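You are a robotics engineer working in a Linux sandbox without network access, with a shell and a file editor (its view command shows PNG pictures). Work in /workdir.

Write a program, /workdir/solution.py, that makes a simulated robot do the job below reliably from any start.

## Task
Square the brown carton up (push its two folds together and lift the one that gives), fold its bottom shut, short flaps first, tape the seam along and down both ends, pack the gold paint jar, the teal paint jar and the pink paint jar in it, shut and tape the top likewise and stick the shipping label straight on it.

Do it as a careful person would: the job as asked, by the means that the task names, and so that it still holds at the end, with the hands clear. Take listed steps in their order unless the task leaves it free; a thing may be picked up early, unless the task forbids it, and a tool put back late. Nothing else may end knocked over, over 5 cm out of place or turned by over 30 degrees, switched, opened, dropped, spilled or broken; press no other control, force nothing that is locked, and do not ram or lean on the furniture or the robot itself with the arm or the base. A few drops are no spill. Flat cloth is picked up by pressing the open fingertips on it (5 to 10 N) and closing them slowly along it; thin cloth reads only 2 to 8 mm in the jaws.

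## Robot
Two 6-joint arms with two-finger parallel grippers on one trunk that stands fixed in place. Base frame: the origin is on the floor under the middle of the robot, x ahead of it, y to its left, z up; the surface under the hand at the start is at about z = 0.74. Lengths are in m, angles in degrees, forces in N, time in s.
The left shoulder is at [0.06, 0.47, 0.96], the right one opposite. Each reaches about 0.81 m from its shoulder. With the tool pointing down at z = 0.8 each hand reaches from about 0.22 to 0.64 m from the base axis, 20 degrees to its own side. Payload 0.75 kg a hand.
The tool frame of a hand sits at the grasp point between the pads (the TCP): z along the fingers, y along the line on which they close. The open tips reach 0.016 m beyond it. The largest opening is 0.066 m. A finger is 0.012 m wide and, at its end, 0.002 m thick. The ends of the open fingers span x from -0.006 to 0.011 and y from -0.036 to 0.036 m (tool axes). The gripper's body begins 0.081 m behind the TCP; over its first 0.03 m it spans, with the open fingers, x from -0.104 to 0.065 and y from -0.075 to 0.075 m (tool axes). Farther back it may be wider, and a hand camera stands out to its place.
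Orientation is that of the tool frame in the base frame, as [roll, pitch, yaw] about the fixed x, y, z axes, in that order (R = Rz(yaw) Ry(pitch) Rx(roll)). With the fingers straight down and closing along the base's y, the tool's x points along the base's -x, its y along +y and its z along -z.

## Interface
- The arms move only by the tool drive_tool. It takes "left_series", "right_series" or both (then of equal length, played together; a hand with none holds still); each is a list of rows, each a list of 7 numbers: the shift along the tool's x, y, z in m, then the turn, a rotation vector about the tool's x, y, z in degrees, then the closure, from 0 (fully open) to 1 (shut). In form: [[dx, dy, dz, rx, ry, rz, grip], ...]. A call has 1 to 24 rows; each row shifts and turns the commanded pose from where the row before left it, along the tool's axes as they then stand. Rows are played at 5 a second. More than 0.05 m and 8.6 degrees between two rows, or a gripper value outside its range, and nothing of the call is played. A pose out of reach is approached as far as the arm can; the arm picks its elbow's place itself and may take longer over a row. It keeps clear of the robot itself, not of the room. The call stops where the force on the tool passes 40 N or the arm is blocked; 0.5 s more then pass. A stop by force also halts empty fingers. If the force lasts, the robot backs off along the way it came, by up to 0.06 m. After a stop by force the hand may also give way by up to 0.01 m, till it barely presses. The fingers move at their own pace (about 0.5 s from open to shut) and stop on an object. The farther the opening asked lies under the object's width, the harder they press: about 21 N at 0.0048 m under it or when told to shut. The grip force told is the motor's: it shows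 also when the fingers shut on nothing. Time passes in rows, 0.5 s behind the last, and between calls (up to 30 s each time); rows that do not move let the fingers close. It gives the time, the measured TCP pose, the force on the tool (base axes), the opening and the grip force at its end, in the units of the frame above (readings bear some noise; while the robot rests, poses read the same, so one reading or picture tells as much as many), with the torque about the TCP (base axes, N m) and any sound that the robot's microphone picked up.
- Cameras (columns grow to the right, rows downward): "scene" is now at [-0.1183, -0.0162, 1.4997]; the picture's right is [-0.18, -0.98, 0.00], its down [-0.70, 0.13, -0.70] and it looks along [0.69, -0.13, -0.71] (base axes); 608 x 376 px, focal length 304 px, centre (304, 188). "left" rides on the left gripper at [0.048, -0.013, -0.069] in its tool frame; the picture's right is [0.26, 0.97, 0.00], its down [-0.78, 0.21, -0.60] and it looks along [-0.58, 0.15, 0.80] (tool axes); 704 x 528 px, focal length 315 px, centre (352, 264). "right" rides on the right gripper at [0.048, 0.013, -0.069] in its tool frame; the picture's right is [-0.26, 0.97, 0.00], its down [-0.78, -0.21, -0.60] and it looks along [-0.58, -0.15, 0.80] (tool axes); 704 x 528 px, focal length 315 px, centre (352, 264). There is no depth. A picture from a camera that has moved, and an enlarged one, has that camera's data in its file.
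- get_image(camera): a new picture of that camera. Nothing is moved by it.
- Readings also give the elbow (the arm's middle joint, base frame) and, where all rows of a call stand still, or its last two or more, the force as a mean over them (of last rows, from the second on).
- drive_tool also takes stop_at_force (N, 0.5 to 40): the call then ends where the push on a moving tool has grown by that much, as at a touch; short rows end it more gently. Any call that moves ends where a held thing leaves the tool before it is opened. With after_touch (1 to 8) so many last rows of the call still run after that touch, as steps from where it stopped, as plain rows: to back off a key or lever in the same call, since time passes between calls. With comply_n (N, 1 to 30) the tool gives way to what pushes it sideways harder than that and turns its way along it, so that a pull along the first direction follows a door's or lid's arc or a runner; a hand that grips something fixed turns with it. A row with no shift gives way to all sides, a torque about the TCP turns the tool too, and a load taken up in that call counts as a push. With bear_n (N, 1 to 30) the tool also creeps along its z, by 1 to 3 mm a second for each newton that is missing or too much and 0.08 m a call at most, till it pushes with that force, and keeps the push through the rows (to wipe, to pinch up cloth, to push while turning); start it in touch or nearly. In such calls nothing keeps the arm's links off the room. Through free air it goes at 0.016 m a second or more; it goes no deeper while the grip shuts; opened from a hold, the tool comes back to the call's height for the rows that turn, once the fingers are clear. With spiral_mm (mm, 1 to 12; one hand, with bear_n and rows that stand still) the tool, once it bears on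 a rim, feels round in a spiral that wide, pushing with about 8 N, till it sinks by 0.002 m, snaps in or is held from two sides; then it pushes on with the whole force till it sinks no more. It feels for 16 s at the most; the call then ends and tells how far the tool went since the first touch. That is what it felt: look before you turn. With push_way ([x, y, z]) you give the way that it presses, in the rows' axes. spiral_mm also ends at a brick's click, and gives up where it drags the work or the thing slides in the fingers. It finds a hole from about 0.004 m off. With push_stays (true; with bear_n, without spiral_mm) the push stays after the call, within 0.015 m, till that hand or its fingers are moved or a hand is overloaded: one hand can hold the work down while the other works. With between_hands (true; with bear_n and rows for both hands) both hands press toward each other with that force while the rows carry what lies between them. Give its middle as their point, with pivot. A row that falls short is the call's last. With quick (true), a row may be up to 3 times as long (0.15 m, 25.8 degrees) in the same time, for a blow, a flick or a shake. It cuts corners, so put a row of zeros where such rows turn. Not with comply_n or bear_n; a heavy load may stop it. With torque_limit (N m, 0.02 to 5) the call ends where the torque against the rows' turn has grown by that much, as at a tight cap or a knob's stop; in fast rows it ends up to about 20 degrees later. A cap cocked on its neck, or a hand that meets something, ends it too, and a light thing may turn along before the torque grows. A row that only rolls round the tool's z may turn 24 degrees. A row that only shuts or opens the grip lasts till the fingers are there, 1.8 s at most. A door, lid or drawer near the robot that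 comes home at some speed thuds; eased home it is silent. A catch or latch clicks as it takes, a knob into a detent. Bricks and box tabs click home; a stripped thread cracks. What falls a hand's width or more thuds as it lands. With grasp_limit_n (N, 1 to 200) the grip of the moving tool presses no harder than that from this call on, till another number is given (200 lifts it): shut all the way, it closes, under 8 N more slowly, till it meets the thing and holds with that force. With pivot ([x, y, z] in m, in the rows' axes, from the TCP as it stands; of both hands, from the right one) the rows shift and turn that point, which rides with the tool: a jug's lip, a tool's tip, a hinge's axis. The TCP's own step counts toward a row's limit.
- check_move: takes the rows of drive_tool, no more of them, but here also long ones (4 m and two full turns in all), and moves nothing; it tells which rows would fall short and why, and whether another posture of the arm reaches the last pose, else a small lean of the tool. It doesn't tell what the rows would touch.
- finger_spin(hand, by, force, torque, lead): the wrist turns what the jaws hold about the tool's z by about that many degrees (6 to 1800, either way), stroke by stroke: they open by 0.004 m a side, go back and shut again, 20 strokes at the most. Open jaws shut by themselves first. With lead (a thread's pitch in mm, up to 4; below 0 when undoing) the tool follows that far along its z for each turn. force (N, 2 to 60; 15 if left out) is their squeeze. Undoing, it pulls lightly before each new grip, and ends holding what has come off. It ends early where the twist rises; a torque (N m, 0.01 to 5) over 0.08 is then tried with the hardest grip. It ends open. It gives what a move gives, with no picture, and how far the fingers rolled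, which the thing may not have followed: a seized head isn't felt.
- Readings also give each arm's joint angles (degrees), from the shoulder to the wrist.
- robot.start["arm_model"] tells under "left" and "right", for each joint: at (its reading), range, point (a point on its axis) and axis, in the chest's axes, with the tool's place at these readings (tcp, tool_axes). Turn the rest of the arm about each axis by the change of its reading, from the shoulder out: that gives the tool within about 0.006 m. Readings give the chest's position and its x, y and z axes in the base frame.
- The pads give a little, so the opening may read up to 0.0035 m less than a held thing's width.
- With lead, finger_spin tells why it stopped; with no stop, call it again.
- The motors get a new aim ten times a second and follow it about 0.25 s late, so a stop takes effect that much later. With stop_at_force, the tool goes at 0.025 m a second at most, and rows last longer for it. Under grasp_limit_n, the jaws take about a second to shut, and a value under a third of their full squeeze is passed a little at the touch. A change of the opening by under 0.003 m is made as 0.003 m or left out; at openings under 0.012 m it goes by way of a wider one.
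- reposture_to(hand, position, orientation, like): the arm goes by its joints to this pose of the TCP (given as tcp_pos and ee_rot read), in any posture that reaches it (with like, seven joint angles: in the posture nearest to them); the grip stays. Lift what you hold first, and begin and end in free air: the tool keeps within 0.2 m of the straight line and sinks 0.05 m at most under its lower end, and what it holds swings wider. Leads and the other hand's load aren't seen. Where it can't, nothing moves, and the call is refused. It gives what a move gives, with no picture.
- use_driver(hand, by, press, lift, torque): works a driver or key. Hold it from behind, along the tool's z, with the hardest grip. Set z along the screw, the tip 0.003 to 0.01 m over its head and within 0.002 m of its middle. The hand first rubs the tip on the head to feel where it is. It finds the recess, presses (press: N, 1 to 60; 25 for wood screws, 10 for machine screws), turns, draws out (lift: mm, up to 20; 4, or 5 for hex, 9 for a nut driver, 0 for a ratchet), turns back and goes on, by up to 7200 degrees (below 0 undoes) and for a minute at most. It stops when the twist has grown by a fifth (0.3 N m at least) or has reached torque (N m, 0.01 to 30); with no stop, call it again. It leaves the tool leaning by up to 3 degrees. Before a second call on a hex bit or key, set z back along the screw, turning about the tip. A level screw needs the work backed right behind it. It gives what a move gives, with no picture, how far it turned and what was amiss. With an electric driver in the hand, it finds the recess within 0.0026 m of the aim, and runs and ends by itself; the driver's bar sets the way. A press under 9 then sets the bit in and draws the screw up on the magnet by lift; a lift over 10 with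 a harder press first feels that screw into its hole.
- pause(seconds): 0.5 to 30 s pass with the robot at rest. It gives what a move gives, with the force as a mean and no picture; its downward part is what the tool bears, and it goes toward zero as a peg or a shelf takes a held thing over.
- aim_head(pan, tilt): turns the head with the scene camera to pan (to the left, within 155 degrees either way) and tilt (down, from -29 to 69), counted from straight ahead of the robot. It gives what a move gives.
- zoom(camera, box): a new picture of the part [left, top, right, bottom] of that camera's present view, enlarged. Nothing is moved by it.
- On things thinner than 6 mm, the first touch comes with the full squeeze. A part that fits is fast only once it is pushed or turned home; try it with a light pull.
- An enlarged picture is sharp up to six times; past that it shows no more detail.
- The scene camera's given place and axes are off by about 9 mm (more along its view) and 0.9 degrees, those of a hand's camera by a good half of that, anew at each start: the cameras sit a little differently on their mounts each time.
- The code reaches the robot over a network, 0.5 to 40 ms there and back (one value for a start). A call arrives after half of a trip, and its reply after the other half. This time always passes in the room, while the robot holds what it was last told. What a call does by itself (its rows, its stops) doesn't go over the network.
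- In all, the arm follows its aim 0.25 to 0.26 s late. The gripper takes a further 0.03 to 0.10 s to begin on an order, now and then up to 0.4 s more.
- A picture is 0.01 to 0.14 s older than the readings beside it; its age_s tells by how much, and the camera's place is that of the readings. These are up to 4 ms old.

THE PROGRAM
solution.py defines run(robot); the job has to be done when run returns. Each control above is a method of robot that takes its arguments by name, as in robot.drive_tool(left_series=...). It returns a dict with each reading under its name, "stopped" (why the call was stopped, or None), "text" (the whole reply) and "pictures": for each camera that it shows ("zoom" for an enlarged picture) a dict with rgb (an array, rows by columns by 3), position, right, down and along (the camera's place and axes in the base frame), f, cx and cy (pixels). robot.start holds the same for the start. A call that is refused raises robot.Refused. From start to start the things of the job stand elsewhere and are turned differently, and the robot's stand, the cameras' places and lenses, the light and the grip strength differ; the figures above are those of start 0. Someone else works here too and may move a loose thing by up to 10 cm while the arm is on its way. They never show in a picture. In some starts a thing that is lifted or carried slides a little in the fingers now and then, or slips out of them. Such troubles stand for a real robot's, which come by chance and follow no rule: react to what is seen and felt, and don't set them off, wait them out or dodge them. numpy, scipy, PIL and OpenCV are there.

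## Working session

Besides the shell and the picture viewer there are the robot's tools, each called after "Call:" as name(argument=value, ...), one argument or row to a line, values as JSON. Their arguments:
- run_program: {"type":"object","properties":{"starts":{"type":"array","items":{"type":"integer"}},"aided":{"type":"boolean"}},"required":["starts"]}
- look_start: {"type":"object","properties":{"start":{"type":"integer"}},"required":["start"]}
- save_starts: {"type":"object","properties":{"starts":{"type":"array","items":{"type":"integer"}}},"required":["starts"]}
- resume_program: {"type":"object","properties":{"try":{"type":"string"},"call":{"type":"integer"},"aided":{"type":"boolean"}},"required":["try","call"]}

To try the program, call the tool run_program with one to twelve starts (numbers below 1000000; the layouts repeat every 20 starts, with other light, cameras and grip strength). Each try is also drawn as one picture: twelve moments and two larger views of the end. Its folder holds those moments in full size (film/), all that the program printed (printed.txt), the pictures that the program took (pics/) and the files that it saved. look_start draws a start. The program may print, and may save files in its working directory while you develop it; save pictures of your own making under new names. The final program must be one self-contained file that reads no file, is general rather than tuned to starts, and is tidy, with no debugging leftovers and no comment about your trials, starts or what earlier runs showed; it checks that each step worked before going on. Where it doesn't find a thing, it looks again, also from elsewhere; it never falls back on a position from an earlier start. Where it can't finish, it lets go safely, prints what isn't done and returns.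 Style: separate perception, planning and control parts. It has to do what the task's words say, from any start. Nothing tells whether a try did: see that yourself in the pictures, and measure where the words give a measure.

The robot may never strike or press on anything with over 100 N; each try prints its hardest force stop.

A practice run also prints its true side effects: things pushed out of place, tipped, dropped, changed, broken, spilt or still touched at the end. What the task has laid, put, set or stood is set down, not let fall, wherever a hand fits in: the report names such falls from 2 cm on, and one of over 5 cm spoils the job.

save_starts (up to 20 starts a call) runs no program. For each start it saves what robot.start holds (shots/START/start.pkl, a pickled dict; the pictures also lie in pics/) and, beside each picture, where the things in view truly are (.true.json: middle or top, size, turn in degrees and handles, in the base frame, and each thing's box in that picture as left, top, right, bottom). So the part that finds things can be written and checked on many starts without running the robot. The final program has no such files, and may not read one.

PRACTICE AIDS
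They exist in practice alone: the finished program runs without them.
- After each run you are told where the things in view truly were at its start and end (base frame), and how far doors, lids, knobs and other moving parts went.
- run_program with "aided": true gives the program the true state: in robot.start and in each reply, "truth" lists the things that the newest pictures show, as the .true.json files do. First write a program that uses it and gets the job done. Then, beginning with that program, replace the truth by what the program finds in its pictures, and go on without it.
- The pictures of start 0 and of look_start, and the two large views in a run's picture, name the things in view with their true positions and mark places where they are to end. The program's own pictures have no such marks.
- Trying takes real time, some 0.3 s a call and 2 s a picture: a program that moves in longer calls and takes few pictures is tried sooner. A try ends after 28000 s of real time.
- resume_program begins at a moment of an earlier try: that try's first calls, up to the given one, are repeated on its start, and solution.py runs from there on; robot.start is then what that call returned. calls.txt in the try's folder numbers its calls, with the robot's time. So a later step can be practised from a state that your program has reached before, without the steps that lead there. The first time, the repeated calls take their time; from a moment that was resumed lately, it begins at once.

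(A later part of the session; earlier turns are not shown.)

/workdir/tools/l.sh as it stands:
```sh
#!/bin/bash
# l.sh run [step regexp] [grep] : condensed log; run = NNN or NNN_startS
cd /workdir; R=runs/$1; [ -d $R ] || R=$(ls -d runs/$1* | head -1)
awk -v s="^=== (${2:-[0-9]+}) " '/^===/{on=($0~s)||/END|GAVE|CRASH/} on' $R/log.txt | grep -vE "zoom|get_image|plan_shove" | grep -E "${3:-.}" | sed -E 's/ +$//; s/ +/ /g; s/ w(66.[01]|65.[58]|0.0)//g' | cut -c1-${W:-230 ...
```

```bash
cd /workdir; cat src/d_plan.py 2>/dev/null || ls src
```

```text
# =====================================================================================================
# Planning
# =====================================================================================================

DOWN = axes(-UP, y=(0, 1, 0))
FINGERTIP = vec(0.002, 0, 0.016)


def aimed(azimuth, tilt):
    """Fingers down, and tilted to point toward the azimuth."""
    return rz(azimuth) @ ry(-tilt) @ DOWN


def tip_at(point, R):
    """The tool's pose that puts the middle of the fingertips at the point."""
    return Pose(np.asarray(point) - R @ FINGERTIP, R)


def bearing(hand, point):
    return atan(*(point - shoulder(hand))[1::-1])


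def stretch(hand, pose):
    return norm(pose @ (0, 0, -HAND) - shoulder(hand))


def eased(hand, pose, limit, pivot=FINGERTIP):
    """The pose, leant about a point of the tool toward the shoulder as far as the arm's reach needs it."""
    point = pose @ pivot
    axis = unit(np.cross(pose @ (0, 0, -HAND) - point, shoulder(hand) - point))
    leant = (Pose(point, turn(degrees * axis) @ pose.R) @ Pose(-pivot) for degrees in range(46))
    return next((each for each in leant if stretch(hand, each) < limit), pose)


# ----- where the hands go at the carton ---------------------------------------------------------------

# A hand's tilt at a fold, and whether its long camera stalk points away from the robot (1) or toward it (-1).
OPENING_STANCES = {"left": (36, -1), "right": (33, 1)}
LEANING_SKEW, HELD_SKEW, HANGING_SKEW, SQUARE_SKEW = 37.0, 15.0, 28.0, 6.0
OVERBENT_SKEWS = (-65.0, -73.0, -80.0)


def at_fold(floor, hand, y, z, stance):
    """The shut fingers beside the lying carton, their thin edge along its fold."""
    tilt, facing = stance
    return floor @ tip_at((0, y, z), axes((0, -SIDE[hand] * sin(tilt), -cos(tilt)), x=(-facing, 0, 0)))


def fold_y(hand):
    return LENGTH / 2 if hand == "left" else -LENGTH / 2 - WIDTH


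def beside_fold(floor, hand, gap, z, stances=OPENING_STANCES):
    return at_fold(floor, hand, fold_y(hand) + SIDE[hand] * gap, z, stances[hand])


def on_arc(floor, angle, push=0.0, inward=0.0, z=0.007):
    """The right hand in the fold that rises."""
    radius = WIDTH - inward
    return at_fold(floor, "right", -LENGTH / 2 - 0.002 - radius * cos(angle) + push, z + radius * sin(angle),
                   OPENING_STANCES["right"])


def raising(floor, angle, along, z=0.0):
    """The left hand in its fold, which it lifts along the wall's slope."""
    point = LENGTH / 2 + 0.0015 - along * cos(angle) + 0.002 * sin(angle), z + along * sin(angle)
    return at_fold(floor, "left", *point, (np.interp(along, (0, 0.015, 0.035, 0.06), (36, 42, 50, 58)), -1))


def pinch(carton, hand, out, back=0.0, tilt=None, slant=0.0, aside=0.0, deep=0.02):
    """The grip on the edge of a short flap that is bent out. The hand tilts outward and slants along the edge."""
    s, tilt = SIDE[hand], out if tilt is None else tilt
    edge = carton.hinge("short", hand) @ Pose((0, 0, 0), rx(-out)) @ Pose((s * aside, 0, FLAP), rx(out - tilt))
    z = vec(-s * sin(slant), 0, -cos(slant))
    return edge @ Pose((deep - back) * z, axes(z, y=(0, s, 0)))


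def by_short_flap(carton, hand, out, back=0.0, tilt=None):
    """The grip by which the standing carton is carried."""
    return pinch(carton, hand, out, back, tilt, slant=0 if hand == "left" else -18)


def shoving(lying, by, up=0.0):
    """The open jaws against the edge of the lying carton's upper flap."""
    edge = lying.pose @ (0, WIDTH / 2 * cos(lying.skew) - 0.018, DEPTH / 2 + FLAP + 0.012 - by)
    return tip_at(edge + up * UP, aimed(lying.heading, 8))


def shoved(lying, by):
    return lying.but(x=lying.x + by * cos(lying.heading), y=lying.y + by * sin(lying.heading))


def standing_up(lying, standing):
    """The left hand's ways to the lying carton's near flap and round with it. Its grip takes out some skew."""
    def grip(carton, out, back=0.0):
        return pinch(carton, "left", out, back, slant=44, aside=0.027, deep=0.028)

    cartons = turning(lying.but(skew=min(lying.skew, HELD_SKEW)), standing)
    outward = 0.008 * lying.hinge("short", "left").R[:, 1] * lying.is_tube
    return ([Pose(grip(lying, 0, back).p + outward + up * UP, grip(cartons[0], 0).R) for back, up in ((0.075, 0.01), (0.06, 0), (0, 0))],
            [grip(carton, 1.5 * k).shifted(0, 0, up) for k, (carton, up) in
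             enumerate(zip(cartons, (0.01, 0.025, 0.03, 0.03, 0.03, 0.03, 0.022)))])


def turning(first, last, count=6):
    return [first.toward(last, k / count) for k in range(count + 1)]


PUSHING_GAP = 0.045


def astride(carton, hand, y, z, lean=0.0):
    """The open jaws astride a short wall and its flap; the hand's cameras stay above the long flaps."""
    return carton.hinge("short", hand) @ tip_at((-0.018, y, z), rx(-lean) @ axes((-sin(12), 0, -cos(12)), x=(1, 0, 0)))


def push_short(carton, hand, angle, up=0.0, lean=23.0):
    """The outer finger's pad on a short flap that is folded in by the angle. The pad keeps the walls from giving way."""
    pad = rx(angle) @ (0, CARD / 2, 0.05)
    return astride(carton, hand, pad[1] - PUSHING_GAP / 2 * cos(lean), pad[2] + PUSHING_GAP / 2 * sin(lean) + up, lean)


HOLD_AT, HOLDING_GAP = -0.045, 0.048


def on_seam(carton, across, z):
    """The left hand over the seam, its jaws across it."""
    rim = carton.rim
    R = eased("left", tip_at(rim @ (HOLD_AT, 0, -0.013), aimed(rim.yaw - 22, 30)), 0.575).R
    return tip_at(rim @ (HOLD_AT, across, z), R)


def push_long(carton, hand, angle, up=0.0):
    """The outer finger's pad on a long flap that is folded in by the angle; the inner finger stays above both flaps."""
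    hinge = carton.hinge("long", hand)
    if hand == "left":
        R, along, gap = turn(-30 * hinge.R[:, 0]) @ on_seam(carton, 0, 0).R, HOLD_AT + 0.01, FULL_OPENING
    else:
        R, along, gap = hinge.R @ rz(28) @ axes((0, -sin(41), -cos(41)), x=(1, 0, 0)), -HOLD_AT - 0.04, HOLDING_GAP
    pad = hinge @ (rx(angle) @ (along, CARD / 2, np.interp(angle, (0, 50), (0.057, 0.052))) + up * UP)
    return tip_at(pad - np.sign(R[:, 1] @ hinge.R[:, 1]) * R[:, 1] * gap / 2, R)


def beside_seam(carton, along, across, z):
    """The left hand on its flap, leaning out of the tape gun's way."""
    return carton.rim @ tip_at((along, across, z), rx(-45) @ aimed(0, 10))


HUG_LIFTS = (0.028, 0.028, 0.028, 0.027, 0.024, 0.018, 0.01)


def hug(carton, hand, slope, gap, lift=0.0):
    """The shut fingers on a short wall, for the quarter turn from upside down to lying; half way they slope so far down.

    They bear near the edge that ends on top, so that the carton's own weight turns it the right way.
    """
    out, down = vec(-SIDE[hand], 0, 0), unit((0, -1, 1))
    R = axes(down * sin(slope) - out * cos(slope), x=down + out)
    point = out * (LENGTH / 2 + CARD + gap) + (0, 0.036, 0)
    return (carton.pose @ Pose(point - R @ (-0.006, 0, 0.016), R)).shifted(0, 0, lift)


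# ----- the jars ---------------------------------------------------------------------------------------

JAR_GRIP = 0.061
# Where each jar is let down and where it ends, along and across the seam, and the hand's azimuth and tilt.
BERTHS = (((0, 0.036), (-0.002, 0.053), 0, 15), ((0, -0.036), (-0.002, -0.053), 180, 15), ((0.024, 0), (0.006, 0), 180, 8))


def jar_grip(foot, azimuth, tilt, up=0.0):
    return Pose(foot + (JAR_GRIP + up) * UP, aimed(azimuth, tilt))


def tilt_for(hand, *feet):
    """The least tilt with which the hand reaches jars at these places."""
    return min(range(0, 46, 5), key=lambda tilt: max(
        0.575, *(stretch(hand, jar_grip(foot, bearing(hand, foot), tilt, up)) for foot in feet for up in (0, 0.09))))


def in_berth(carton, berth, spot, up):
    floor = carton.pose @ (*spot, 0)
    return jar_grip(vec(*floor[:2], TABLE + CARD), carton.heading + berth[2], berth[3], up)


# ----- the tape gun -----------------------------------------------------------------------------------

def gun_pickup(gun, askew=16):
    """The ways down to the handle, up with the gun on its nose, and round till its roll faces the work.

    The hand keeps askew to the arm by that much, so that the wrist is never straight.
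    """
    grip = gun @ TAKING_GRIP.p
    yaw = max(gun.yaw, bearing("right", grip) + askew)

    def at(pitch, swing=0.0, up=0.0, lag=0.0):
        nose = rz(yaw + swing) @ ry(pitch) @ (vec(0.012, 0.0315, -GUN_AXIS_HEIGHT) - TAKING_GRIP.p)
        return Pose((*grip[:2], TABLE - nose[2] + up), rz(yaw + swing) @ ry(lag) @ TAKING_GRIP.R)

    return ([at(0, up=0.065), at(0)], [at(pitch, pitch / 2) for pitch in (10, 20, 30, 34)],
            [at(pitch, swing, up, pitch - 26) for pitch, swing, up in
             ((50, 35, 0.05), (65, 70, 0.1), (65, 100, 0.14), (65, 130, 0.14))])


def roller_at(carton, along, z, lean, across=0.0):
    """The gun's frame with the roller over the seam; the handle leans toward the robot."""
    return carton.rim @ Pose((along, across + 0.004, z), ry(-lean) @ np.column_stack([(0, 0, -1), (1, 0, 0), (0, -1, 0)]))


def taping(carton, grip, *point):
    """The right hand that holds the gun so; at full stretch the robot would take its own friction for a collision."""
    return eased("right", roller_at(carton, *point) @ grip, 0.57, grip.inverse().p)


def unseen_drop(carton, gun):
    """How much lower the roller is before the near wall than it looks from the head; it sinks as it strays back and aside."""
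    along, across, _ = carton.rim.inverse() @ gun.p
    return -0.3 * (along + 0.145) - 0.65 * (across + 0.007)


TAPE_ROUTE = ((0.17, 0.03, -10), (0.15, -0.025, -25), (0.11, -0.025, -25), (0.1, 0.035, 8), (0.1, 0.01, 8),
              (-0.095, 0.01, 8), (-0.145, 0.025, 50), (-0.145, -0.015, 68), (-0.12, -0.045, 66), (-0.16, 0.06, 15))


# ----- the label --------------------------------------------------------------------------------------

def label_grip(label, tilt, along=0.0, up=0.0, azimuth=0.0):
    """The jaws above and below the label's near end, the hand's long camera stalk to the left."""
    R = rz(azimuth) @ ry(tilt) @ axes((1, 0, 0), y=-UP)
    return label @ tip_at((LABEL_PINCH + along, 0, up), R)


def label_place(carton):
    """On the left half of the top, lying along the seam."""
    return carton.rim @ Pose((0, 0.031, 0.002))


def label_shown(carton):
    """Held so far aside, the hanging label shows against the carton's top when seen from the head."""
    return label_place(carton).shifted(-0.045, 0, 0)


def label_pinch(place, along=0.017, up=0.07):
    return place @ Pose((LABEL_PINCH + along, 0, up))


def laying(place, correction, azimuth, along=0.017, up=0.07):
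    """The hand that holds the label over its place; it tilts more as it comes down."""
    return label_grip(label_pinch(place, along, up) @ correction, 20 - 80 * up, -LABEL_PINCH, 0, azimuth)


def on_label(label, along, across, z):
    return label @ tip_at((along, across, z), rz(135) @ aimed(0, 25))


# ----- room to move -----------------------------------------------------------------------------------

# Balls (x, y, z, radius) that fill a hand, in its tool frame, and the tape gun, in its own.
HAND_BALLS = np.array([(0, 0.057, -0.092, 0.02), (0, -0.057, -0.092, 0.02), (0, 0.025, -0.098, 0.028),
                       (0, -0.025, -0.098, 0.028), (-0.082, 0, -0.108, 0.03), (-0.045, 0, -0.11, 0.026),
                       (-0.03, 0.04, -0.1, 0.022), (-0.03, -0.04, -0.1, 0.022),
                       (0.052, 0.013, -0.072, 0.014), (0.052, -0.013, -0.072, 0.014), (0, 0, -0.14, 0.035),
                       (0, 0, -0.2, 0.045), (0.002, 0, -0.045, 0.022), (0.002, 0, -0.015, 0.012), (0.002, 0, 0.01, 0.004)])
GUN_BALLS = np.array([(-0.108 + 0.028 * cos(a), 0.06 + 0.028 * sin(a), 0, 0.031) for a in range(0, 360, 60)]
                     + [(x, 0.033, 0, 0.019) for x in (-0.18, -0.23, -0.275)] + [(0, 0, z, 0.015) for z in (-0.015, 0.015)])


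def balls_at(pose, balls):
    return np.column_stack([pose @ balls[:, :3], balls[:, 3]])


def arm_balls(hand, pose, joints):
    """The hand and the forearm."""
    wrist = pose @ (0, 0, -HAND)
    elbow = shoulder(hand) + rz(-SIDE[hand] * joints[0]) @ ry(joints[1] + ELBOW_OFFSET) @ UP * UPPER_ARM
    forearm = [(*(wrist + share * (elbow - wrist)), 0.035) for share in (0.25, 0.5)]
    return np.vstack([balls_at(pose, HAND_BALLS), forearm])


def carton_balls(carton):
    corners = carton.shape[:, [0, 1, 4, 5]]
    points = np.concatenate([corners, (corners + corners[:, [2, 3, 0, 1]]) / 2]).reshape(-1, 3)
    return np.column_stack([points, np.zeros(len(points))])


def shortfall(have, comfortable):
    return np.maximum(0.0, 1 - have / comfortable) ** 2


class Room:
    """What stands about on the table, as columns, and how hard it makes a move."""

    CELL, CORNER, CELLS = 0.008, vec(0.0, -0.9, TABLE), (110, 230, 40)

    def __init__(self, shape, table_edge):
        self.table_edge = table_edge
        heights = np.zeros(self.CELLS[:2], np.float32)
        for part in sorted(shape, key=lambda part: part[:, 2].max()):
            corners = np.int32((part[:, 1::-1] - self.CORNER[1::-1]) / self.CELL * 16)
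            cv2.fillConvexPoly(heights, cv2.convexHull(corners), part[:, 2].max() - TABLE, cv2.LINE_8, 4)
        solid = np.arange(self.CELLS[2]) * self.CELL < heights[..., None]
        self.distance = (ndimage.distance_transform_edt(~solid) - ndimage.distance_transform_edt(solid)) * self.CELL

    def gap(self, balls, plate_factor=1.0):
        """The least gap to anything; that to the robot's own base plate counts with a factor."""
        things = ndimage.map_coordinates(self.distance, ((balls[:, :3] - self.CORNER) / self.CELL).T, order=1, mode="nearest")
        beyond = balls[:, [0, 2]] - (PLATE_FRONT, PLATE_TOP)
        plate = np.linalg.norm(np.maximum(beyond, 0), axis=1) + np.minimum(beyond.max(1), 0)
        return np.minimum(things - balls[:, 3], plate_factor * (plate - balls[:, 3])).min()

    def carton_strain(self, *cartons):
        """About 1 where the carton touches something or comes near to falling off the table."""
        return max(shortfall(self.gap(carton_balls(carton), 0.5), 0.018) + shortfall(carton.x - self.table_edge - 0.065, 0.025)
                   for carton in cartons)

    def strain(self, hand, poses, grip=None, comfortable=0.025):
        """About 1 where the arm, going through the poses, touches something or is at the end of its reach or a joint."""
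        options = postures(hand, poses)
        balls = [arm_balls(hand, pose, joints) for pose, joints in zip(poses, options[0])]
        balls += [balls_at(pose @ grip.inverse(), GUN_BALLS) for pose in poses if grip is not None]
        return (shortfall(self.gap(np.vstack(balls), 2), comfortable)
                + shortfall(0.602 - max(stretch(hand, pose) for pose in poses), 0.025)
                + shortfall(max(map(joint_spare, options)), 12) + shortfall(least_bend(options[0]), 15))

    def both(self, way):
        return sum(self.strain(hand, way(hand)) for hand in HANDS)


def easiest(strain, usual, steps):
    """The numbers near the usual ones with the least strain."""
    def score(x):
        return -strain(x) - 0.004 * np.sum(((x - usual) / steps) ** 2)

    best, top = climb(score, usual, steps, 2)
    if top > -0.15:
        return best
    scattered = usual + steps * np.random.default_rng(0).uniform(-3.5, 3.5, (60 * len(usual), len(usual)))
    fits = [(best, top)] + [climb(score, start, steps, 2) for start in sorted(scattered, key=score)[-2:]]
    return max(fits, key=lambda result: result[1])[0]


# ----- the ways to and from the work ------------------------------------------------------------------

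CLEAR_HEIGHT = 1.03
PARKED = vec(-45, -20, 85)


def raised(hand, joints):
    """The joints that hold the hand as these do, but above everything on the table."""
    pose = tool_at(hand, joints)
    balls = balls_at(pose, HAND_BALLS)
    pose = pose.shifted(0, 0, max(0.0, CLEAR_HEIGHT - (balls[:, 2] - balls[:, 3]).min()))
    wrist = pose @ (0, 0, -HAND) - shoulder(hand)
    excess = norm(wrist[:2]) - np.sqrt(0.575 ** 2 - wrist[2] ** 2)
    pose = pose.shifted(-unit(wrist * (1, 1, 0)) * max(0.0, excess))
    return np.clip(joints_near(hand, pose, joints), JOINT_RANGE[:, 0] + 3, JOINT_RANGE[:, 1] - 3)


def lookout(hand):
    """From here the hand's camera overlooks its half of the table."""
    return Pose((0.28, 0.25 * SIDE[hand], 1.12), DOWN)


def way_out(hand, joints):
    """Up, and out to the side, where the arm hides nothing."""
    up = raised(hand, joints)
    return [up, np.r_[PARKED, up[3:]]]


def rows_between(hand, first, last, pace):
    """How many rows it takes to turn the joints evenly from the first to the last."""
    poses = [tool_at(hand, first + k / 8 * (last - first)) for k in range(9)]
    steps = [before.inverse() @ after for before, after in zip(poses, poses[1:])]
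    return int(max(np.abs(last - first).max() / 9, *(8 * max(norm(s.p) / 0.042, norm(turn_of(s.R)) / 7.5) for s in steps)) / pace) + 1


def posture_for(hand, path):
    """Joints for the first pose from which the path can be played, with the forearm twisted little if that will do."""
    return max(postures(hand, between(path)), key=lambda joints: min(joint_spare(joints), 20) - abs(joints[0, 3]) / 30)[0]


def way_in(hand, path):
    """From the side to the first pose of a path."""
    joints = posture_for(hand, path)
    return way_out(hand, joints)[::-1] + [joints]


# ----- the places at which the work is done -----------------------------------------------------------

def plan_parking(room, bare, foot):
    """The nearest spot out of the work's way for a jar; bare tells how much of a spot's ground is bare table."""
    spots = [vec(x, y, TABLE) for x in np.arange(room.table_edge + 0.06, 0.5, 0.02) for y in np.arange(0.3, 0.8, 0.02)]
    free = [spot for spot in spots if room.gap(np.array([(*spot[:2], TABLE + 0.03, 0)])) > 0.075 and bare(spot) > 0.9]
    return min(free, key=lambda spot: norm(spot - foot) + abs(spot[0] - 0.36), default=None)


def reaching_strain(room, lying):
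    way = standing_up(lying, lying)[0]
    return room.carton_strain(lying) + room.strain("left", way + [way[1].toward(way[2], 0.6)])


def plan_shove(room, lying):
    """How far the lying carton is pushed away from the robot for the hand to get at it, and the strain with that."""
    strains = {by: reaching_strain(room, shoved(lying, by)) + 0.1 * (by > 0) + by for by in (0, 0.02, 0.035, 0.05)}
    return min(strains.items(), key=lambda item: item[1])


def opening_strain(room, flat, along):
    floor = flat.floor @ Pose((along, 0, 0))
    ways = {"left": [beside_fold(floor, "left", 0.018, 0), raising(floor, 80, 0.035), raising(floor, 115, 0.06)],
            "right": [beside_fold(floor, "right", 0.018, 0), on_arc(floor, 60), on_arc(floor, 115)]}
    return (room.carton_strain(flat, flat.skewed(-26.0)) + room.both(ways.get) + shortfall(0.045 - abs(along), 0.035)
            + plan_shove(room, flat.skewed(LEANING_SKEW))[1])


def plan_opening(room, flat):
    """Where the flat carton is opened, which is where it lies if that will do, and how far along the folds."""
    along = easiest(lambda x: opening_strain(room, flat, x[0]), vec(0), vec(0.01))[0]
    here = opening_strain(room, flat, along)
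    if here < 0.25:
        return flat, along
    usual = vec(np.clip(flat.x, 0.38, 0.43), max(flat.y, -0.19), -5, 0)
    best = easiest(lambda x: opening_strain(room, flat.at(x), x[3]), usual, vec(0.02, 0.04, 8, 0.015))
    return (flat, along) if here < opening_strain(room, flat.at(best), best[3]) + 0.1 else (flat.at(best), best[3])


def sliding_strain(room, flat, goal, stances, along):
    floors = [carton.floor @ Pose((along, 0, 0)) for carton in (flat, goal)]
    return shortfall(0.075 - abs(along), 0.04) + room.both(
        lambda hand: [beside_fold(floor, hand, 0.016, 0, stances) for floor in floors])


def plan_sliding(room, flat, goal):
    """The two hands' stances, and their place along the folds."""
    def plan(x, facing):
        return {"left": (x[0], facing), "right": (x[1], 1)}, x[2]

    plans = [plan(easiest(lambda x: sliding_strain(room, flat, goal, *plan(x, facing)), vec(22, 22, 0), vec(5, 5, 0.02)), facing)
             for facing in (1, -1)]
    return min(plans, key=lambda each: round(sliding_strain(room, flat, goal, *each), 1))


def carrying_strain(room, carton):
    return room.both(lambda hand: [by_short_flap(carton, hand, 10, 0.045)])


def standing_strain(room, lying, standing):
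    return (room.carton_strain(*turning(lying, standing, 3)[1:]) + room.strain("left", standing_up(lying, standing)[1])
            + carrying_strain(room, standing) + (0 if lying.is_tube else packing_strain(room, standing)))


def plan_standing(room, lying):
    """Where the lying carton is stood up."""
    standing = lying.but(roll=STANDING, skew=HANGING_SKEW if lying.is_tube else 0.0)
    usual = vec(0.36, -0.02, 25) if lying.is_tube else vec(0.37, 0.03, 10)
    return standing.at(easiest(lambda x: standing_strain(room, lying, standing.at(x)), usual, vec(0.015, 0.03, 6)))


def plan_overbending(room, carton, skew):
    """Where the carton is bent to that skew."""
    bent = carton.but(skew=skew)
    return bent.at(easiest(lambda x: room.carton_strain(bent.at(x)) + carrying_strain(room, bent.at(x)),
                           vec(0.37, -0.05, 25 + skew / 2), vec(0.015, 0.03, 6)))


def taping_strain(room, carton):
    shut = carton.but(flaps=FLAPS_SHUT)
    left = [push_long(carton, "left", -18, 0.045), push_long(carton, "left", 66), on_seam(shut, 0, -0.013),
            beside_seam(shut, 0, 0.05, 0)]
    right = [push_long(carton, "right", -18, 0.045), push_long(carton, "right", 58)]
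    return (room.carton_strain(carton) + room.strain("left", left) + room.strain("right", right)
            + room.strain("right", [roller_at(shut, *point) @ SWUNG_GRIP for point in TAPE_ROUTE], SWUNG_GRIP)
            + carrying_strain(room, carton)
            + room.both(lambda hand: [push_short(carton, hand, -15, 0.04), push_short(carton, hand, 115)])
            + room.both(lambda hand: [astride(carton, hand, -0.015, z) for z in (0.055, -0.025)]))


def hug_strain(room, first, last, slopes):
    way = turning(first, last, 4)
    return room.carton_strain(*way) + sum(
        room.strain(hand, [hug(step, hand, slope, gap, lift) for step, gap, lift in
                           zip(way, (0.035, 0, 0, 0, 0.035), (0, *HUG_LIFTS[1::2], 0))])
        for hand, slope in zip(HANDS, slopes))


def lying_after(taped):
    """The carton with its taped end up, told from its open end."""
    return taped.but(roll=UPSIDE_DOWN, flaps=FLAPS_OPEN, other_flaps=FLAPS_SHUT)


def plan_taping(room, carton):
    """Where the standing carton is shut and taped."""
    def strain(x):
        tipping = room.both(lambda hand: [hug(lying_after(carton.at(x)), hand, 42, 0.035)])
        return taping_strain(room, carton.at(x)) + (tipping if carton.is_tube else 0)

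    return carton.at(easiest(strain, vec(0.385, -0.11, 52), vec(0.015, 0.03, 5)))


def packing_strain(room, carton):
    return sum(room.strain("left", [in_berth(carton, berth, berth[0], 0.19), in_berth(carton, berth, berth[1], 0)])
               for berth in BERTHS)


def plan_jar_azimuth(room, carton, berth, foot):
    """The hand's azimuth at the jar, from which it gets to the berth within its joints' range."""
    def strain(azimuth):
        way = [jar_grip(foot, azimuth, berth[3], up) for up in (0, 0.19)] + [in_berth(carton, berth, berth[0], 0.19)]
        return room.strain("left", between(way, 0.1, 30)) + 0.05 * (wrap(azimuth - carton.heading - berth[2]) / 180) ** 2

    return min(range(-180, 180, 15), key=strain)


def plan_hug(room, carton):
    """Where the upside-down carton is laid on its side, and the two hands' slopes for it."""
    lying = carton.but(roll=LYING)

    def strain(x):
        return hug_strain(room, carton, lying.at(x), x[3:]) + reaching_strain(room, lying.at(x))

    best = max((easiest(strain, vec(0.4, -0.03, 10, slope, 42), vec(0.015, 0.04, 8, 3, 3)) for slope in (32, 48)),
               key=lambda x: -strain(x))
    return lying.at(best), dict(zip(HANDS, best[3:]))


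def label_route(label, carton, tilt, azimuth):
    taking = ((0.03, 0.06), (0.03, 0.012), (-0.045, 0), (0.02, 0), (-0.06, 0.03), (-0.11, 0.05), (-0.11, 0.11))
    return ([label_grip(label, tilt, *point, azimuth) for point in taking]
            + [laying(label_shown(carton), Pose((0, 0, 0)), azimuth), label_grip(label_place(carton), 20, 0, 0, azimuth)])


def plan_label(room, label, carton):
    """The hand's tilt and azimuth for taking the label."""
    return easiest(lambda x: room.strain("left", label_route(label, carton, *x)[:-1], comfortable=0.02), vec(15, 0), vec(3, 4))
```

```bash
cd /workdir; tools/l.sh 112_start135 "4" | head -90
```

```text
=== 4 open the carton (after call 55, t=111.7, real 142)
>> saw carton [370 -331] h-4.9 roll-90 sk88.0 fl0 ERR [-1 1 0] h-1.4 sk0.0
>> plan_opening C[390 -210]h-9 0.0 strain 0.00 (5s)
>> plan_sliding {'left': (np.float64(39.5), -1), 'right': (np.float64(22.0), 1)} -0.04 strain 0.04 (0s)
#60 clamp_folds:1725 |l p[505 545 1247] e[-1 0 3] F[-8 -2 -9] |r p[327 -614 1169] e[-1 0 0] F[-1 0 4]
#61 clamp_folds:1725 |l p[342 -117 933] e[0 2 -1] F[1 -1 4] |r p[335 -542 932] e[-1 -1 2] F[1 -1 5]
#62 clamp_folds:1725 |l p[345 -114 821] e[-1 1 -2] F[1 -2 3] |r p[317 -535 826] e[2 1 1] F[1 0 4]
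#65 clamp_folds:1727 |l p[347 -116 773] e[0 -1 -1] F[-7 12 5] |r p[316 -536 777] e[2 0 0] F[2 0 4]
#66 clamp_folds:1729 |l p[346 -116 764] e[0 -1 0] F[-7 11 5] |r p[316 -536 767] e[1 0 0] F[3 -1 5]
#67 clamp_folds:1730 |l p[347 -117 764] e[1 -2 2] F[-4 6 5] |r p[315 -536 764] e[0 0 -1] F[1 0 5]
#68 clamp_folds:1730 |l p[346 -116 760] e[0 -1 0] F[-7 10 5] |r p[314 -536 761] e[0 0 -1] F[-2 2 5]
#69 clamp_folds:1730 |l p[348 -117 760] e[1 -2 2] F[-2 3 3] |r p[314 -535 759] e[0 1 -1] F[-4 2 5]
#70 clamp_folds:1730 |l p[347 -117 758] e[1 -2 2] F[-4 5 5] |r p[314 -535 757] e[-1 1 -1] F[-2 2 5]
#71 clamp_folds:1730 |l p[347 -116 754] e[1 -1 0] F[-6 10 5] |r p[314 -535 755] e[-1 1 -1] F[-6 2 9]
#72 clamp_folds:1730 |l p[347 -117 754] e[1 -2 3] F[-1 3 3] |r p[314 -535 755] e[0 1 1] F[-9 4 17]
#73 clamp_folds:1730 |l p[347 -117 750] e[1 -2 1] F[-7 9 5]
#74 clamp_folds:1730 |l p[347 -117 750] e[1 -2 3] F[-5 9 7]
#75 clamp_folds:1730 |l p[347 -118 750] e[1 -2 5] F[-8 11 8]
#76 clamp_folds:1733 |l p[346 -115 750] e[0 0 0] F[2 -4 -6] |r p[313 -536 758] e[-1 0 -3] F[3 -2 -8]
#77 clamp_folds:1734 |l p[346 -116 751] e[0 1 0] F[-7 11 5] |r p[314 -534 759] e[-1 0 -2] F[4 -4 -7]
#78 clamp_folds:1734 |l p[347 -119 751] e[1 0 0] F[-8 13 5] |r p[314 -532 758] e[-1 -1 -3] F[7 -4 -8]
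#79 clamp_folds:1734 |l p[347 -121 750] e[1 0 0] F[-7 14 5] |r p[314 -529 759] e[-1 0 -2] F[6 -4 -8]
#80 clamp_folds:1734 |l p[347 -124 750] e[1 0 0] F[-8 13 5] |r p[315 -527 759] e[0 0 -2] F[8 -4 -8]
#81 clamp_folds:1734 |l p[346 -126 750] e[1 0 0] F[-8 13 5] |r p[315 -525 760] e[-1 0 -2] F[7 -5 -8]
#82 clamp_folds:1734 |l p[346 -128 750] e[1 0 0] F[-9 14 5] |r p[315 -523 759] e[0 0 -2] F[7 -6 -7]
#83 clamp_folds:1734 |l p[346 -130 750] e[1 1 0] F[-9 14 4] |r p[315 -521 760] e[-1 0 -2] F[6 -4 -7]
#84 clamp_folds:1734 |l p[345 -132 750] e[1 0 -1] F[-10 14 4] |r p[316 -519 759] e[0 -1 -2] F[5 -6 -6]
#85 clamp_folds:1734 |l p[346 -132 750] e[1 2 -1] F[-9 18 6] |r p[316 -519 759] e[0 -3 -2] F[5 -8 -6]
#86 clamp_folds:1734 |l p[350 -134 750] e[5 3 -1] F[-9 21 8] |r p[318 -520 759] e[1 -6 -2] F[4 -12 0]
#87 clamp_folds:1734 |l p[353 -134 750] e[8 5 -1] F[-10 25 10] |r p[318 -520 759] e[2 -8 -2] F[4 -15 0]
#88 slide_flat:1743 |l p[382 -48 751] e[4 -31 0] r[1 0 3] F[10 2 -5] |r p[323 -429 759] e[-1 -42 -3] F[4 -18 -2] || C[393 -245 747] hrt[-8 -90 0] sk88
#88 !! left hand out of reach, approached as far as the arm can: row 10 (row 10: joint 6 at its end (1 is at the shoulder); short by 0.012 m and 1.0 degrees)
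#89 slide_flat:1743 |l p[394 -36 751] e[16 -19 0] r[1 0 4] F[10 16 2] |r p[322 -414 762] e[-2 -28 0] F[3 -31 -6] || C[398 -234 748] hrt[-10 -90 0] sk88
#89 !! left hand out of reach, approached as far as the arm can: row 1 (row 1: joint 6 at its end (1 is at the shoulder); short by 0.015 m and 2.0 degrees)
#90 slide_flat:1743 |l p[408 -24 751] e[30 -7 0] r[2 -1 5] F[13 21 -5] |r p[321 -398 763] e[-2 -12 1] F[-12 -27 1] || C[405 -221 749] hrt[-12 -90 1] sk88
#90 !! left hand out of reach, approached as far as the arm can: row 1 (row 1: joint 6 at its end (1 is at the shoulder); short by 0.019 m and 3.0 degrees)
#91 slide_flat:1743 |l p[415 -17 751] e[37 0 0] r[2 -1 5] F[16 22 2] |r p[324 -390 763] e[0 -4 1] F[-15 -30 6] || C[410 -214 749] hrt[-13 -90 0] sk86
#91 !! left hand out of reach, approached as far as the arm can: row 1 (row 1: joint 6 at its end (1 is at the shoulder); short by 0.031 m and 5.0 degrees)
>> SAYS Trying to open the carton: a hand could not reach its place.
#92 let_go:2160 |l p[416 -16 751] e[1 2 -2] F[20 19 -10] |r p[324 -389 763] e[0 2 -2] F[-13 -28 0] || C[410 -213 749] hrt[-13 -90 0] sk86
#93 let_go:2169 |l p[423 -10 755] e[8 7 2] F[18 23 -7] w3.8 |r p[325 -386 764] e[1 4 -1] F[-9 -25 0] w3.2 || C[415 -210 752] hrt[-14 -90 -1] sk84
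#94 let_go:2171 |l p[389 -18 796] e[-28 -25 12] r[-1 0 -3] F[14 2 -7] w6.3 |r p[320 -393 800] e[-1 13 -2] F[-2 -8 -6] w5.9 || C[395 -213 791] hrt[-10 -89 -12] sk59
#95 let_go:2172 |l p[495 510 1232] e[3 -35 -3] r[-2 1 -5] F[10 3 6] w8.0 |r p[376 -580 1175] e[7 6 -8] r[2 2 0] F[-2 1 -5] w8.0 ||
#95 !! heard: thud
#96 let_go:2172 |l p[397 635 1268] e[16 -25 -8] r[-2 1 -5] F[7 5 6] w8.0 |r p[355 -644 1227] e[9 4 -9] r[2 2 0] F[-1 2 -4] w8.0
>> saw carton [406 -297] h-49.5 roll-90 sk88.0 fl0 ERR [11 -84 -45] h-39.7 sk28.7
>> plan_opening C[401 -210]h-7 0.004 strain 0.00 (6s)
>> plan_sliding {'left': (np.float64(8.465250749976232), -1), 'right': (np.float64(-29.206957797308768), 1)} -0.137 strain 28.52 (2s)
#101 clamp_folds:1725 |l p[405 663 1456] e[0 3 -2] F[5 2 3] |r p[289 -642 1199] e[2 -1 -3] F[2 -1 -2]
#102 clamp_folds:1725 |l p[427 500 1167] e[-3 1 1] F[-8 0 -7] |r p[290 -494 1129] e[-2 -2 0] F[0 0 4] || C[393 -299 765] hrt[-45 -270 0] sk73
#103 clamp_folds:1725 |l p[378 -95 1091] e[0 0 2] F[-2 3 1] |r p[178 -309 997] e[0 0 1] F[1 0 4] || C[392 -299 765] hrt[-44 -270 0] sk73
#104 clamp_folds:1725 |l p[553 -116 1142] e[-45 -40 66] r[20 -34 -18] F[-2 7 9] |r p[181 -303 918] e[0 2 21] F[0 1 6]
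#104 !! left hand out of reach, approached as far as the arm can: row 19 (row 19: the arm is stretched; short by 0.013 m and 6.0 degrees)
#105 clamp_folds:1725 |l p[544 -18 874] e[102 -13 51] r[2 -36 -25] F[-1 1 4] |r p[176 -314 853] e[5 5 25] F[0 2 5] || C[392 -299 766] hrt[-44 90 0] sk73
#105 !! right hand out of reach, approached as far as the arm can: row 17 (row 17: the arm would meet the robot's body; short by 0.005 m and 0.0 degrees)
#106 clamp_folds:1725 |l p[532 -16 857] e[107 -13 38] r[0 -35 -25] F[-15 17 0] |r p[176 -315 853] e[6 6 29] F[0 2 4]
#106 !! right hand out of reach, approached as far as the arm can: row 1 (row 1: the arm would meet the robot's body; short by 0.008 m and 1.0 degrees)
#107 clamp_folds:1725 |l p[518 -12 846] e[93 -8 27] r[-1 -30 -20] F[16 -19 -3] |r p[176 -315 852] e[6 6 29] F[0 1 4]
#107 !! right hand out of reach, approached as far as the arm can: row 1 (row 1: the arm would meet the robot's body; short by 0.011 m and 1.0 degrees)
#108 clamp_folds:1725 |l p[507 -13 866] e[82 -10 47] r[-2 -27 -16] F[0 0 -6] |r p[176 -315 852] e[6 6 28] F[0 1 4]
#108 !! right hand out of reach, approached as far as the arm can: row 1 (row 1: the arm would meet the robot's body; short by 0.016 m and 1.0 degrees)
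#109 clamp_folds:1725 |l p[490 -13 856] e[65 -10 37] r[-3 -22 -12] F[2 -1 4] |r p[176 -315 852] e[6 6 28] F[0 1 4]
#109 !! right hand out of reach, approached as far as the arm can: row 1 (row 1: the arm would meet the robot's body; short by 0.019 m and 1.0 degrees)
>> SAYS Trying to open the carton: a hand could not reach its place.
#110 let_go:2160 |l p[490 -13 857] e[-1 0 -1] F[-14 17 0] |r p[175 -316 853] e[-1 -1 -2] F[-2 -1 -3]
#111 let_go:2169 |l p[489 -13 857] e[-1 0 -1] F[-7 9 -1] w8.0 |r p[176 -316 853] e[0 -1 -1] F[1 1 -3] w8.0
#112 let_go:2171 |l p[477 -3 881] e[-4 4 -16] F[16 -18 0] w8.0 |r p[190 -305 882] e[0 -3 -7] F[-1 0 -7] w8.0
#113 let_go:2172 |l p[384 658 1206] e[8 -6 0] F[8 4 6] w8.0 |r p[282 -578 1159] e[3 0 -4] F[1 0 -4] w8.0 ||
#114 let_go:2172 |l p[286 707 1220] e[5 -5 2] F[7 5 8] w8.0 |r p[245 -632 1188] e[4 -1 -3] F[3 -1 -5] w8.0
>> saw carton [407 -296] h-49.9 roll-90 sk88.0 fl0 ERR [15 3 -19] h-5.5 sk14.9
>> plan_opening C[402 -210]h-7 0.0 strain 0.00 (5s)
>> plan_sliding {'left': (np.float64(7.1914782939195), -1), 'right': (np.float64(-51.256826977624286), 1)} -0.13 strain 26.48 (1s)
#119 clamp_folds:1725 |l p[356 752 1473] e[2 2 -2] F[-1 0 -1] |r p[230 -616 1188] e[2 -1 -2] F[0 -2 -4]
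#120 clamp_folds:1725 |l p[322 644 1218] e[2 0 1] F[5 4 3] |r p[217 -601 1191] e[2 -1 -1] F[0 2 -5]
#121 clamp_folds:1725 |l p[360 72 1046] e[-3 2 2] F[-11 13 -7] |r p[181 -323 1041] e[2 -2 0] F[0 0 3] || C[392 -299 765] hrt[-44 -270 0] sk73
#122 clamp_folds:1725 |l p[496 -139 1162] e[-2 -1 0] F[-7 9 3] |r p[194 -307 938] e[3 0 -1] F[1 2 5]
#123 clamp_folds:1725 |l p[536 -19 878] e[14 -5 14] r[1 -6 -4] F[-13 16 0] |r p[188 -315 848] e[4 1 6] F[2 3 4] || C[392 -299 766] hrt[-44 90 0] sk73
#123 !! right hand out of reach, approached as far as the arm can: row 23 (row 23: the arm would meet the robot's body; short by 0.004 m and 0.0 degrees)
#124 clamp_folds:1725 |l p[522 -13 862] e[95 -11 44] r[-1 -31 -21] F[-1 0 2] |r p[187 -315 848] e[9 6 28] F[2 2 4]
#124 !! right hand out of reach, approached as far as the arm can: row 1 (row 1: the arm would meet the robot's body; short by 0.012 m and 1.0 degrees)
#125 clamp_folds:1725 |l p[504 -9 838] e[77 -7 19] r[-1 -25 -17] F[-10 12 1] |r p[187 -315 848] e[8 6 28] F[1 2 4]
#125 !! right hand out of reach, approached as far as the arm can: row 1 (row 1: the arm would meet the robot's body; short by 0.017 m and 1.0 degrees)
#126 clamp_folds:1725 |l p[492 -8 837] e[66 -7 19] r[-1 -21 -13] F[2 -2 -4] |r p[187 -315 848] e[8 6 28] F[0 2 4]
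#126 !! right hand out of reach, approached as far as the arm can: row 1 (row 1: the arm would meet the robot's body; short by 0.017 m and 1.0 degrees)
#127 clamp_folds:1725 |l p[476 -10 841] e[49 -8 23] r[-3 -16 -10] F[-12 13 -1] |r p[187 -316 848] e[8 5 28] F[1 2 4]
#127 !! right hand out of reach, approached as far as the arm can: row 1 (row 1: the arm would meet the robot's body; short by 0.025 m and 1.0 degrees)
>> SAYS Trying to open the carton: a hand could not reach its place.
#128 let_go:2160 |l p[476 -9 844] e[-1 1 1] F[13 -17 0] |r p[187 -316 848] e[0 -1 -1] F[3 4 -4]
#129 let_go:2169 |l p[476 -10 847] e[0 1 4] F[-11 14 -2] w8.0 |r p[187 -317 849] e[0 -2 -1] F[4 6 -4] w8.0
#130 let_go:2171 |l p[470 -2 874] e[0 3 -8] F[14 -15 -2] w8.0 |r p[211 -300 872] e[0 -4 -2] F[-7 -6 2] w8.0
```

```bash
cd /workdir; cat src/e_control.py
```

```text
# =====================================================================================================
# Control
# =====================================================================================================

OPEN, SHUT = 0.0, 1.0
MOST_ROWS = 24
EASING = (0.015, 0.006, 0.002)
FEELING_STEP = 0.0022
WIDTHS = {"jar": (0.036, 0.056), "tape gun": (0.017, 0.03), "carton": (0.0012, 0.012)}


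class Trouble(Exception):
    """A step did not work."""


def closure(opening):
    return 1 - opening / FULL_OPENING


def both(way):
    return {hand: way(hand) for hand in HANDS}


class Arm:
    """Turns wanted poses into rows. Each joint is led by its friction and its sag, so that it gets there."""

    def __init__(self, hand, pose, joints):
        self.hand, self.grip, self.trim, self.holds, self.parked = hand, OPEN, np.zeros(6), None, False
        self.restart(pose, joints)

    def restart(self, pose, joints):
        self.want = self.sent = pose
        self.joints, self.way = joints_near(self.hand, pose, joints), np.zeros(6)

    def led(self):
        """What to ask for so that the tool comes to rest at the wanted pose."""
        out = norm((self.want @ (0, 0, -0.1) - shoulder(self.hand))[:2])
        friction = vec(0.14, 0.12 + 2.1 * out, 0.46, 0.18, 0.25, 0.2)
        sag = vec(0, 3.35 * out - 0.27, 0.42, 0, 0, 0)
        return tool_at(self.hand, self.joints + self.way * friction - sag - self.trim)

    def row_to(self, pose, grip):
        joints = joints_near(self.hand, pose, self.joints)
        self.way = np.clip(self.way + wrap(joints - self.joints) / 0.15, -1, 1)
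        self.want, self.joints, self.grip, self.parked = pose, joints, grip, False
        self.holds = self.holds if grip == SHUT else None
        step = self.sent.inverse() @ self.led()
        shift, rotation = step.p, turn_of(step.R)
        share = min(1, 0.049 / max(norm(shift), 1e-9), 8.5 / max(norm(rotation), 1e-9))
        self.sent = self.sent @ Pose(share * shift, turn(share * rotation))
        return [float(x) for x in (*(share * shift), *(share * rotation), grip)]

    def learn_trim(self, measured):
        joints = joints_near(self.hand, measured, self.joints)
        self.trim = np.clip(self.trim + 0.55 * wrap(joints - self.joints), -2.5, 2.5)
        self.joints = joints


class Arms:
    """Moves the hands through poses in the base frame."""

    def __init__(self, robot):
        self.robot, self.reading, self.sounds = robot, robot.start, []
        self.arms = both(lambda hand: Arm(hand, self.pose(hand), self.joints(hand)))

    def call(self, name, **arguments):
        self.reading = getattr(self.robot, name)(**arguments)
        for line in self.reading["text"].splitlines():
            if line.startswith("heard:"):
                self.sounds += line[6:].replace(",", " ").split()

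    def pose(self, hand):
        R = Rotation.from_euler("xyz", self.reading[hand + "_ee_rot"], degrees=True).as_matrix()
        return Pose(self.reading[hand + "_tcp_pos"], R)

    def joints(self, hand):
        return np.delete(self.reading[hand + "_joint angles"], 2)

    def tip(self, hand):
        return self.pose(hand) @ FINGERTIP

    def want(self, hand):
        return self.arms[hand].want

    def lag(self, hand):
        """What the hand is short of the wanted place; it grows with the push on what the hand touches."""
        return self.want(hand).p - self.pose(hand).p

    def force(self, hand):
        return vec(*self.reading[hand + "_ft_force"])

    def opening(self, hand):
        return self.reading[hand + "_width"]

    def hold(self, hand, thing):
        """Checks that the thing is in the shut hand, now and after each call till the hand is opened."""
        least, most = WIDTHS[thing]
        self.arms[hand].holds = thing if least < self.opening(hand) < most else None
        if not self.holds(hand):
            raise Trouble(f"the {thing} is not in the hand")

    def holds(self, hand):
        return self.arms[hand].holds

    def relax(self):
        """Takes the pressure off whatever the hands touch."""
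        busy = [hand for hand in HANDS if hand not in self.parked()]
        if busy:
            self.move(**{hand: self.pose(hand).shifted(0, 0, 0.002) for hand in busy})

    def play(self, rows, **arguments):
        """Plays rows of a pose and a closure for each hand that moves; a call that ends early is taken up again."""
        breaks = 0
        while rows:
            series = {hand + "_series": [self.arms[hand].row_to(*row[hand]) for row in rows[:MOST_ROWS]] for hand in rows[0]}
            self.call("drive_tool", **series, **arguments)
            stopped, short = self.reading["stopped"], re.search("out of reach.*", self.reading["text"])
            for hand, arm in self.arms.items():
                if stopped or (short and hand in rows[0]):
                    arm.restart(self.pose(hand), self.joints(hand))
                    arm.sent = arm.led()
                arm.joints = joints_near(hand, arm.want, self.joints(hand))
                if arm.holds:
                    self.hold(hand, arm.holds)
            if stopped and "left the tool" not in stopped:
                raise Trouble("a hand met something")
            breaks += bool(short) and not re.search(r"short by 0\.0(0|1\b)", short[0])
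            if breaks > 3:
                raise Trouble("a hand could not reach its place")
            row = re.search(r"row (\d+)", stopped or (short[0] if short else ""))
            rows = rows[min(int(row[1]), max(len(rows) - 1, 1)) if row else MOST_ROWS:]

    def move(self, step=0.03, swing=6.0, **arguments):
        """left, right: a pose, a closure, a pair of them or a list of such entries; both lists are played together."""
        paths = {hand: arguments.pop(hand) for hand in HANDS if hand in arguments}
        paths = {hand: path if isinstance(path, list) else [path] for hand, path in paths.items()}
        now = {hand: (self.want(hand), self.arms[hand].grip) for hand in paths}
        rows, last = [], max(map(len, paths.values())) - 1
        for index in range(last + 1):
            goal, count, size = {}, 1, 0
            for hand, path in paths.items():
                entry, (pose, grip) = path[min(index, len(path) - 1)], now[hand]
                goal[hand] = entry if isinstance(entry, tuple) else (entry, grip) if isinstance(entry, Pose) else (pose, entry)
                way = pose.inverse() @ goal[hand][0]
                shift, angle = norm(way.p), norm(turn_of(way.R))
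                needed = max(shift / step, angle / swing, wrist_travel(hand, pose, goal[hand][0]) / 9)
                count, size = max(count, int(np.ceil(needed - 1e-6))), max(size, shift + 0.003 * angle)
            shares = [(k + 1) / count for k in range(count)]
            if index == last:
                shares[-1:] = [1 - left / size for left in EASING if left < 0.7 * size / count] + [1]
            rows += [{hand: (now[hand][0].toward(pose, share), grip) for hand, (pose, grip) in goal.items()}
                     for share in shares]
            now = goal
        if "bear_n" in arguments:  # the push lasts for one call only
            rows = [rows[round(k)] for k in np.linspace(0, len(rows) - 1, min(len(rows), MOST_ROWS))]
        self.play(rows, **arguments)

    def glide(self, pace=1.0, **ways):
        """left, right: lists of joints, between which each joint turns evenly."""
        rows, now = [], {hand: self.arms[hand].joints for hand in ways}
        for leg in zip(*ways.values()):
            goal = dict(zip(ways, leg))
            count = max(rows_between(hand, now[hand], goal[hand], pace) for hand in ways)
            shares = [(k + 1) / count for k in range(count)]
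            rows += [{hand: (tool_at(hand, now[hand] + share * (goal[hand] - now[hand])), self.arms[hand].grip)
                      for hand in ways} for share in shares]
            now = goal
        self.play(rows)

    def park(self, *hands):
        """Takes the hands up and out to the sides, and there brings the robot's own aim into step with ours."""
        hands = hands or HANDS
        for hand in hands:
            self.arms[hand].trim = np.zeros(6)
        self.glide(**{hand: way_out(hand, self.arms[hand].joints) for hand in hands})
        for hand in hands:
            pose, joints = self.want(hand), self.arms[hand].joints
            self.call("reposture_to", hand=hand, position=pose.p.tolist(), like=np.insert(joints, 2, 0).tolist(),
                      orientation=Rotation.from_matrix(pose.R).as_euler("xyz", degrees=True).tolist())
            self.arms[hand].restart(pose, joints)
            self.arms[hand].parked = True

    def parked(self):
        return [hand for hand in HANDS if self.arms[hand].parked]

    def approach(self, grip, **paths):
        """From the sides to the first pose of each path, in a posture from which the rest can be played."""
        for hand in paths:
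            self.arms[hand].grip = grip[hand] if isinstance(grip, dict) else grip
        self.glide(**{hand: way_in(hand, path) for hand, path in paths.items()})

    def settle(self, *hands):
        """In free air: takes out most of what is left between the wanted and the read pose."""
        off = [hand for hand in hands if norm(self.lag(hand)) > 0.004]
        for hand in off:
            self.arms[hand].learn_trim(self.pose(hand))
        if off:
            self.move(**{hand: self.want(hand) for hand in off})

    def feel(self, reach, together=False, **ways):
        """Moves each hand on along its way till it is held back; if together, all go on till all are.

        A stretched arm shows the touch by its lag and a folded one by the force, which has less friction in it upward.
        """
        least = dict.fromkeys(ways, np.inf)
        for _ in range(int(reach / FEELING_STEP) + 1):
            least = {hand: min(least[hand], self.lag(hand) @ way) for hand, way in ways.items()}
            free = [hand for hand, way in ways.items()
                    if self.lag(hand) @ way < max(least[hand], -0.001) + 0.0038 and -self.force(hand) @ way < 25 - 10 * abs(way[2])]
            if not free:
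                return
            self.move(**{hand: self.want(hand).shifted(FEELING_STEP * ways[hand]) for hand in (ways if together else free)})
        raise Trouble("a hand felt nothing where it should")
```

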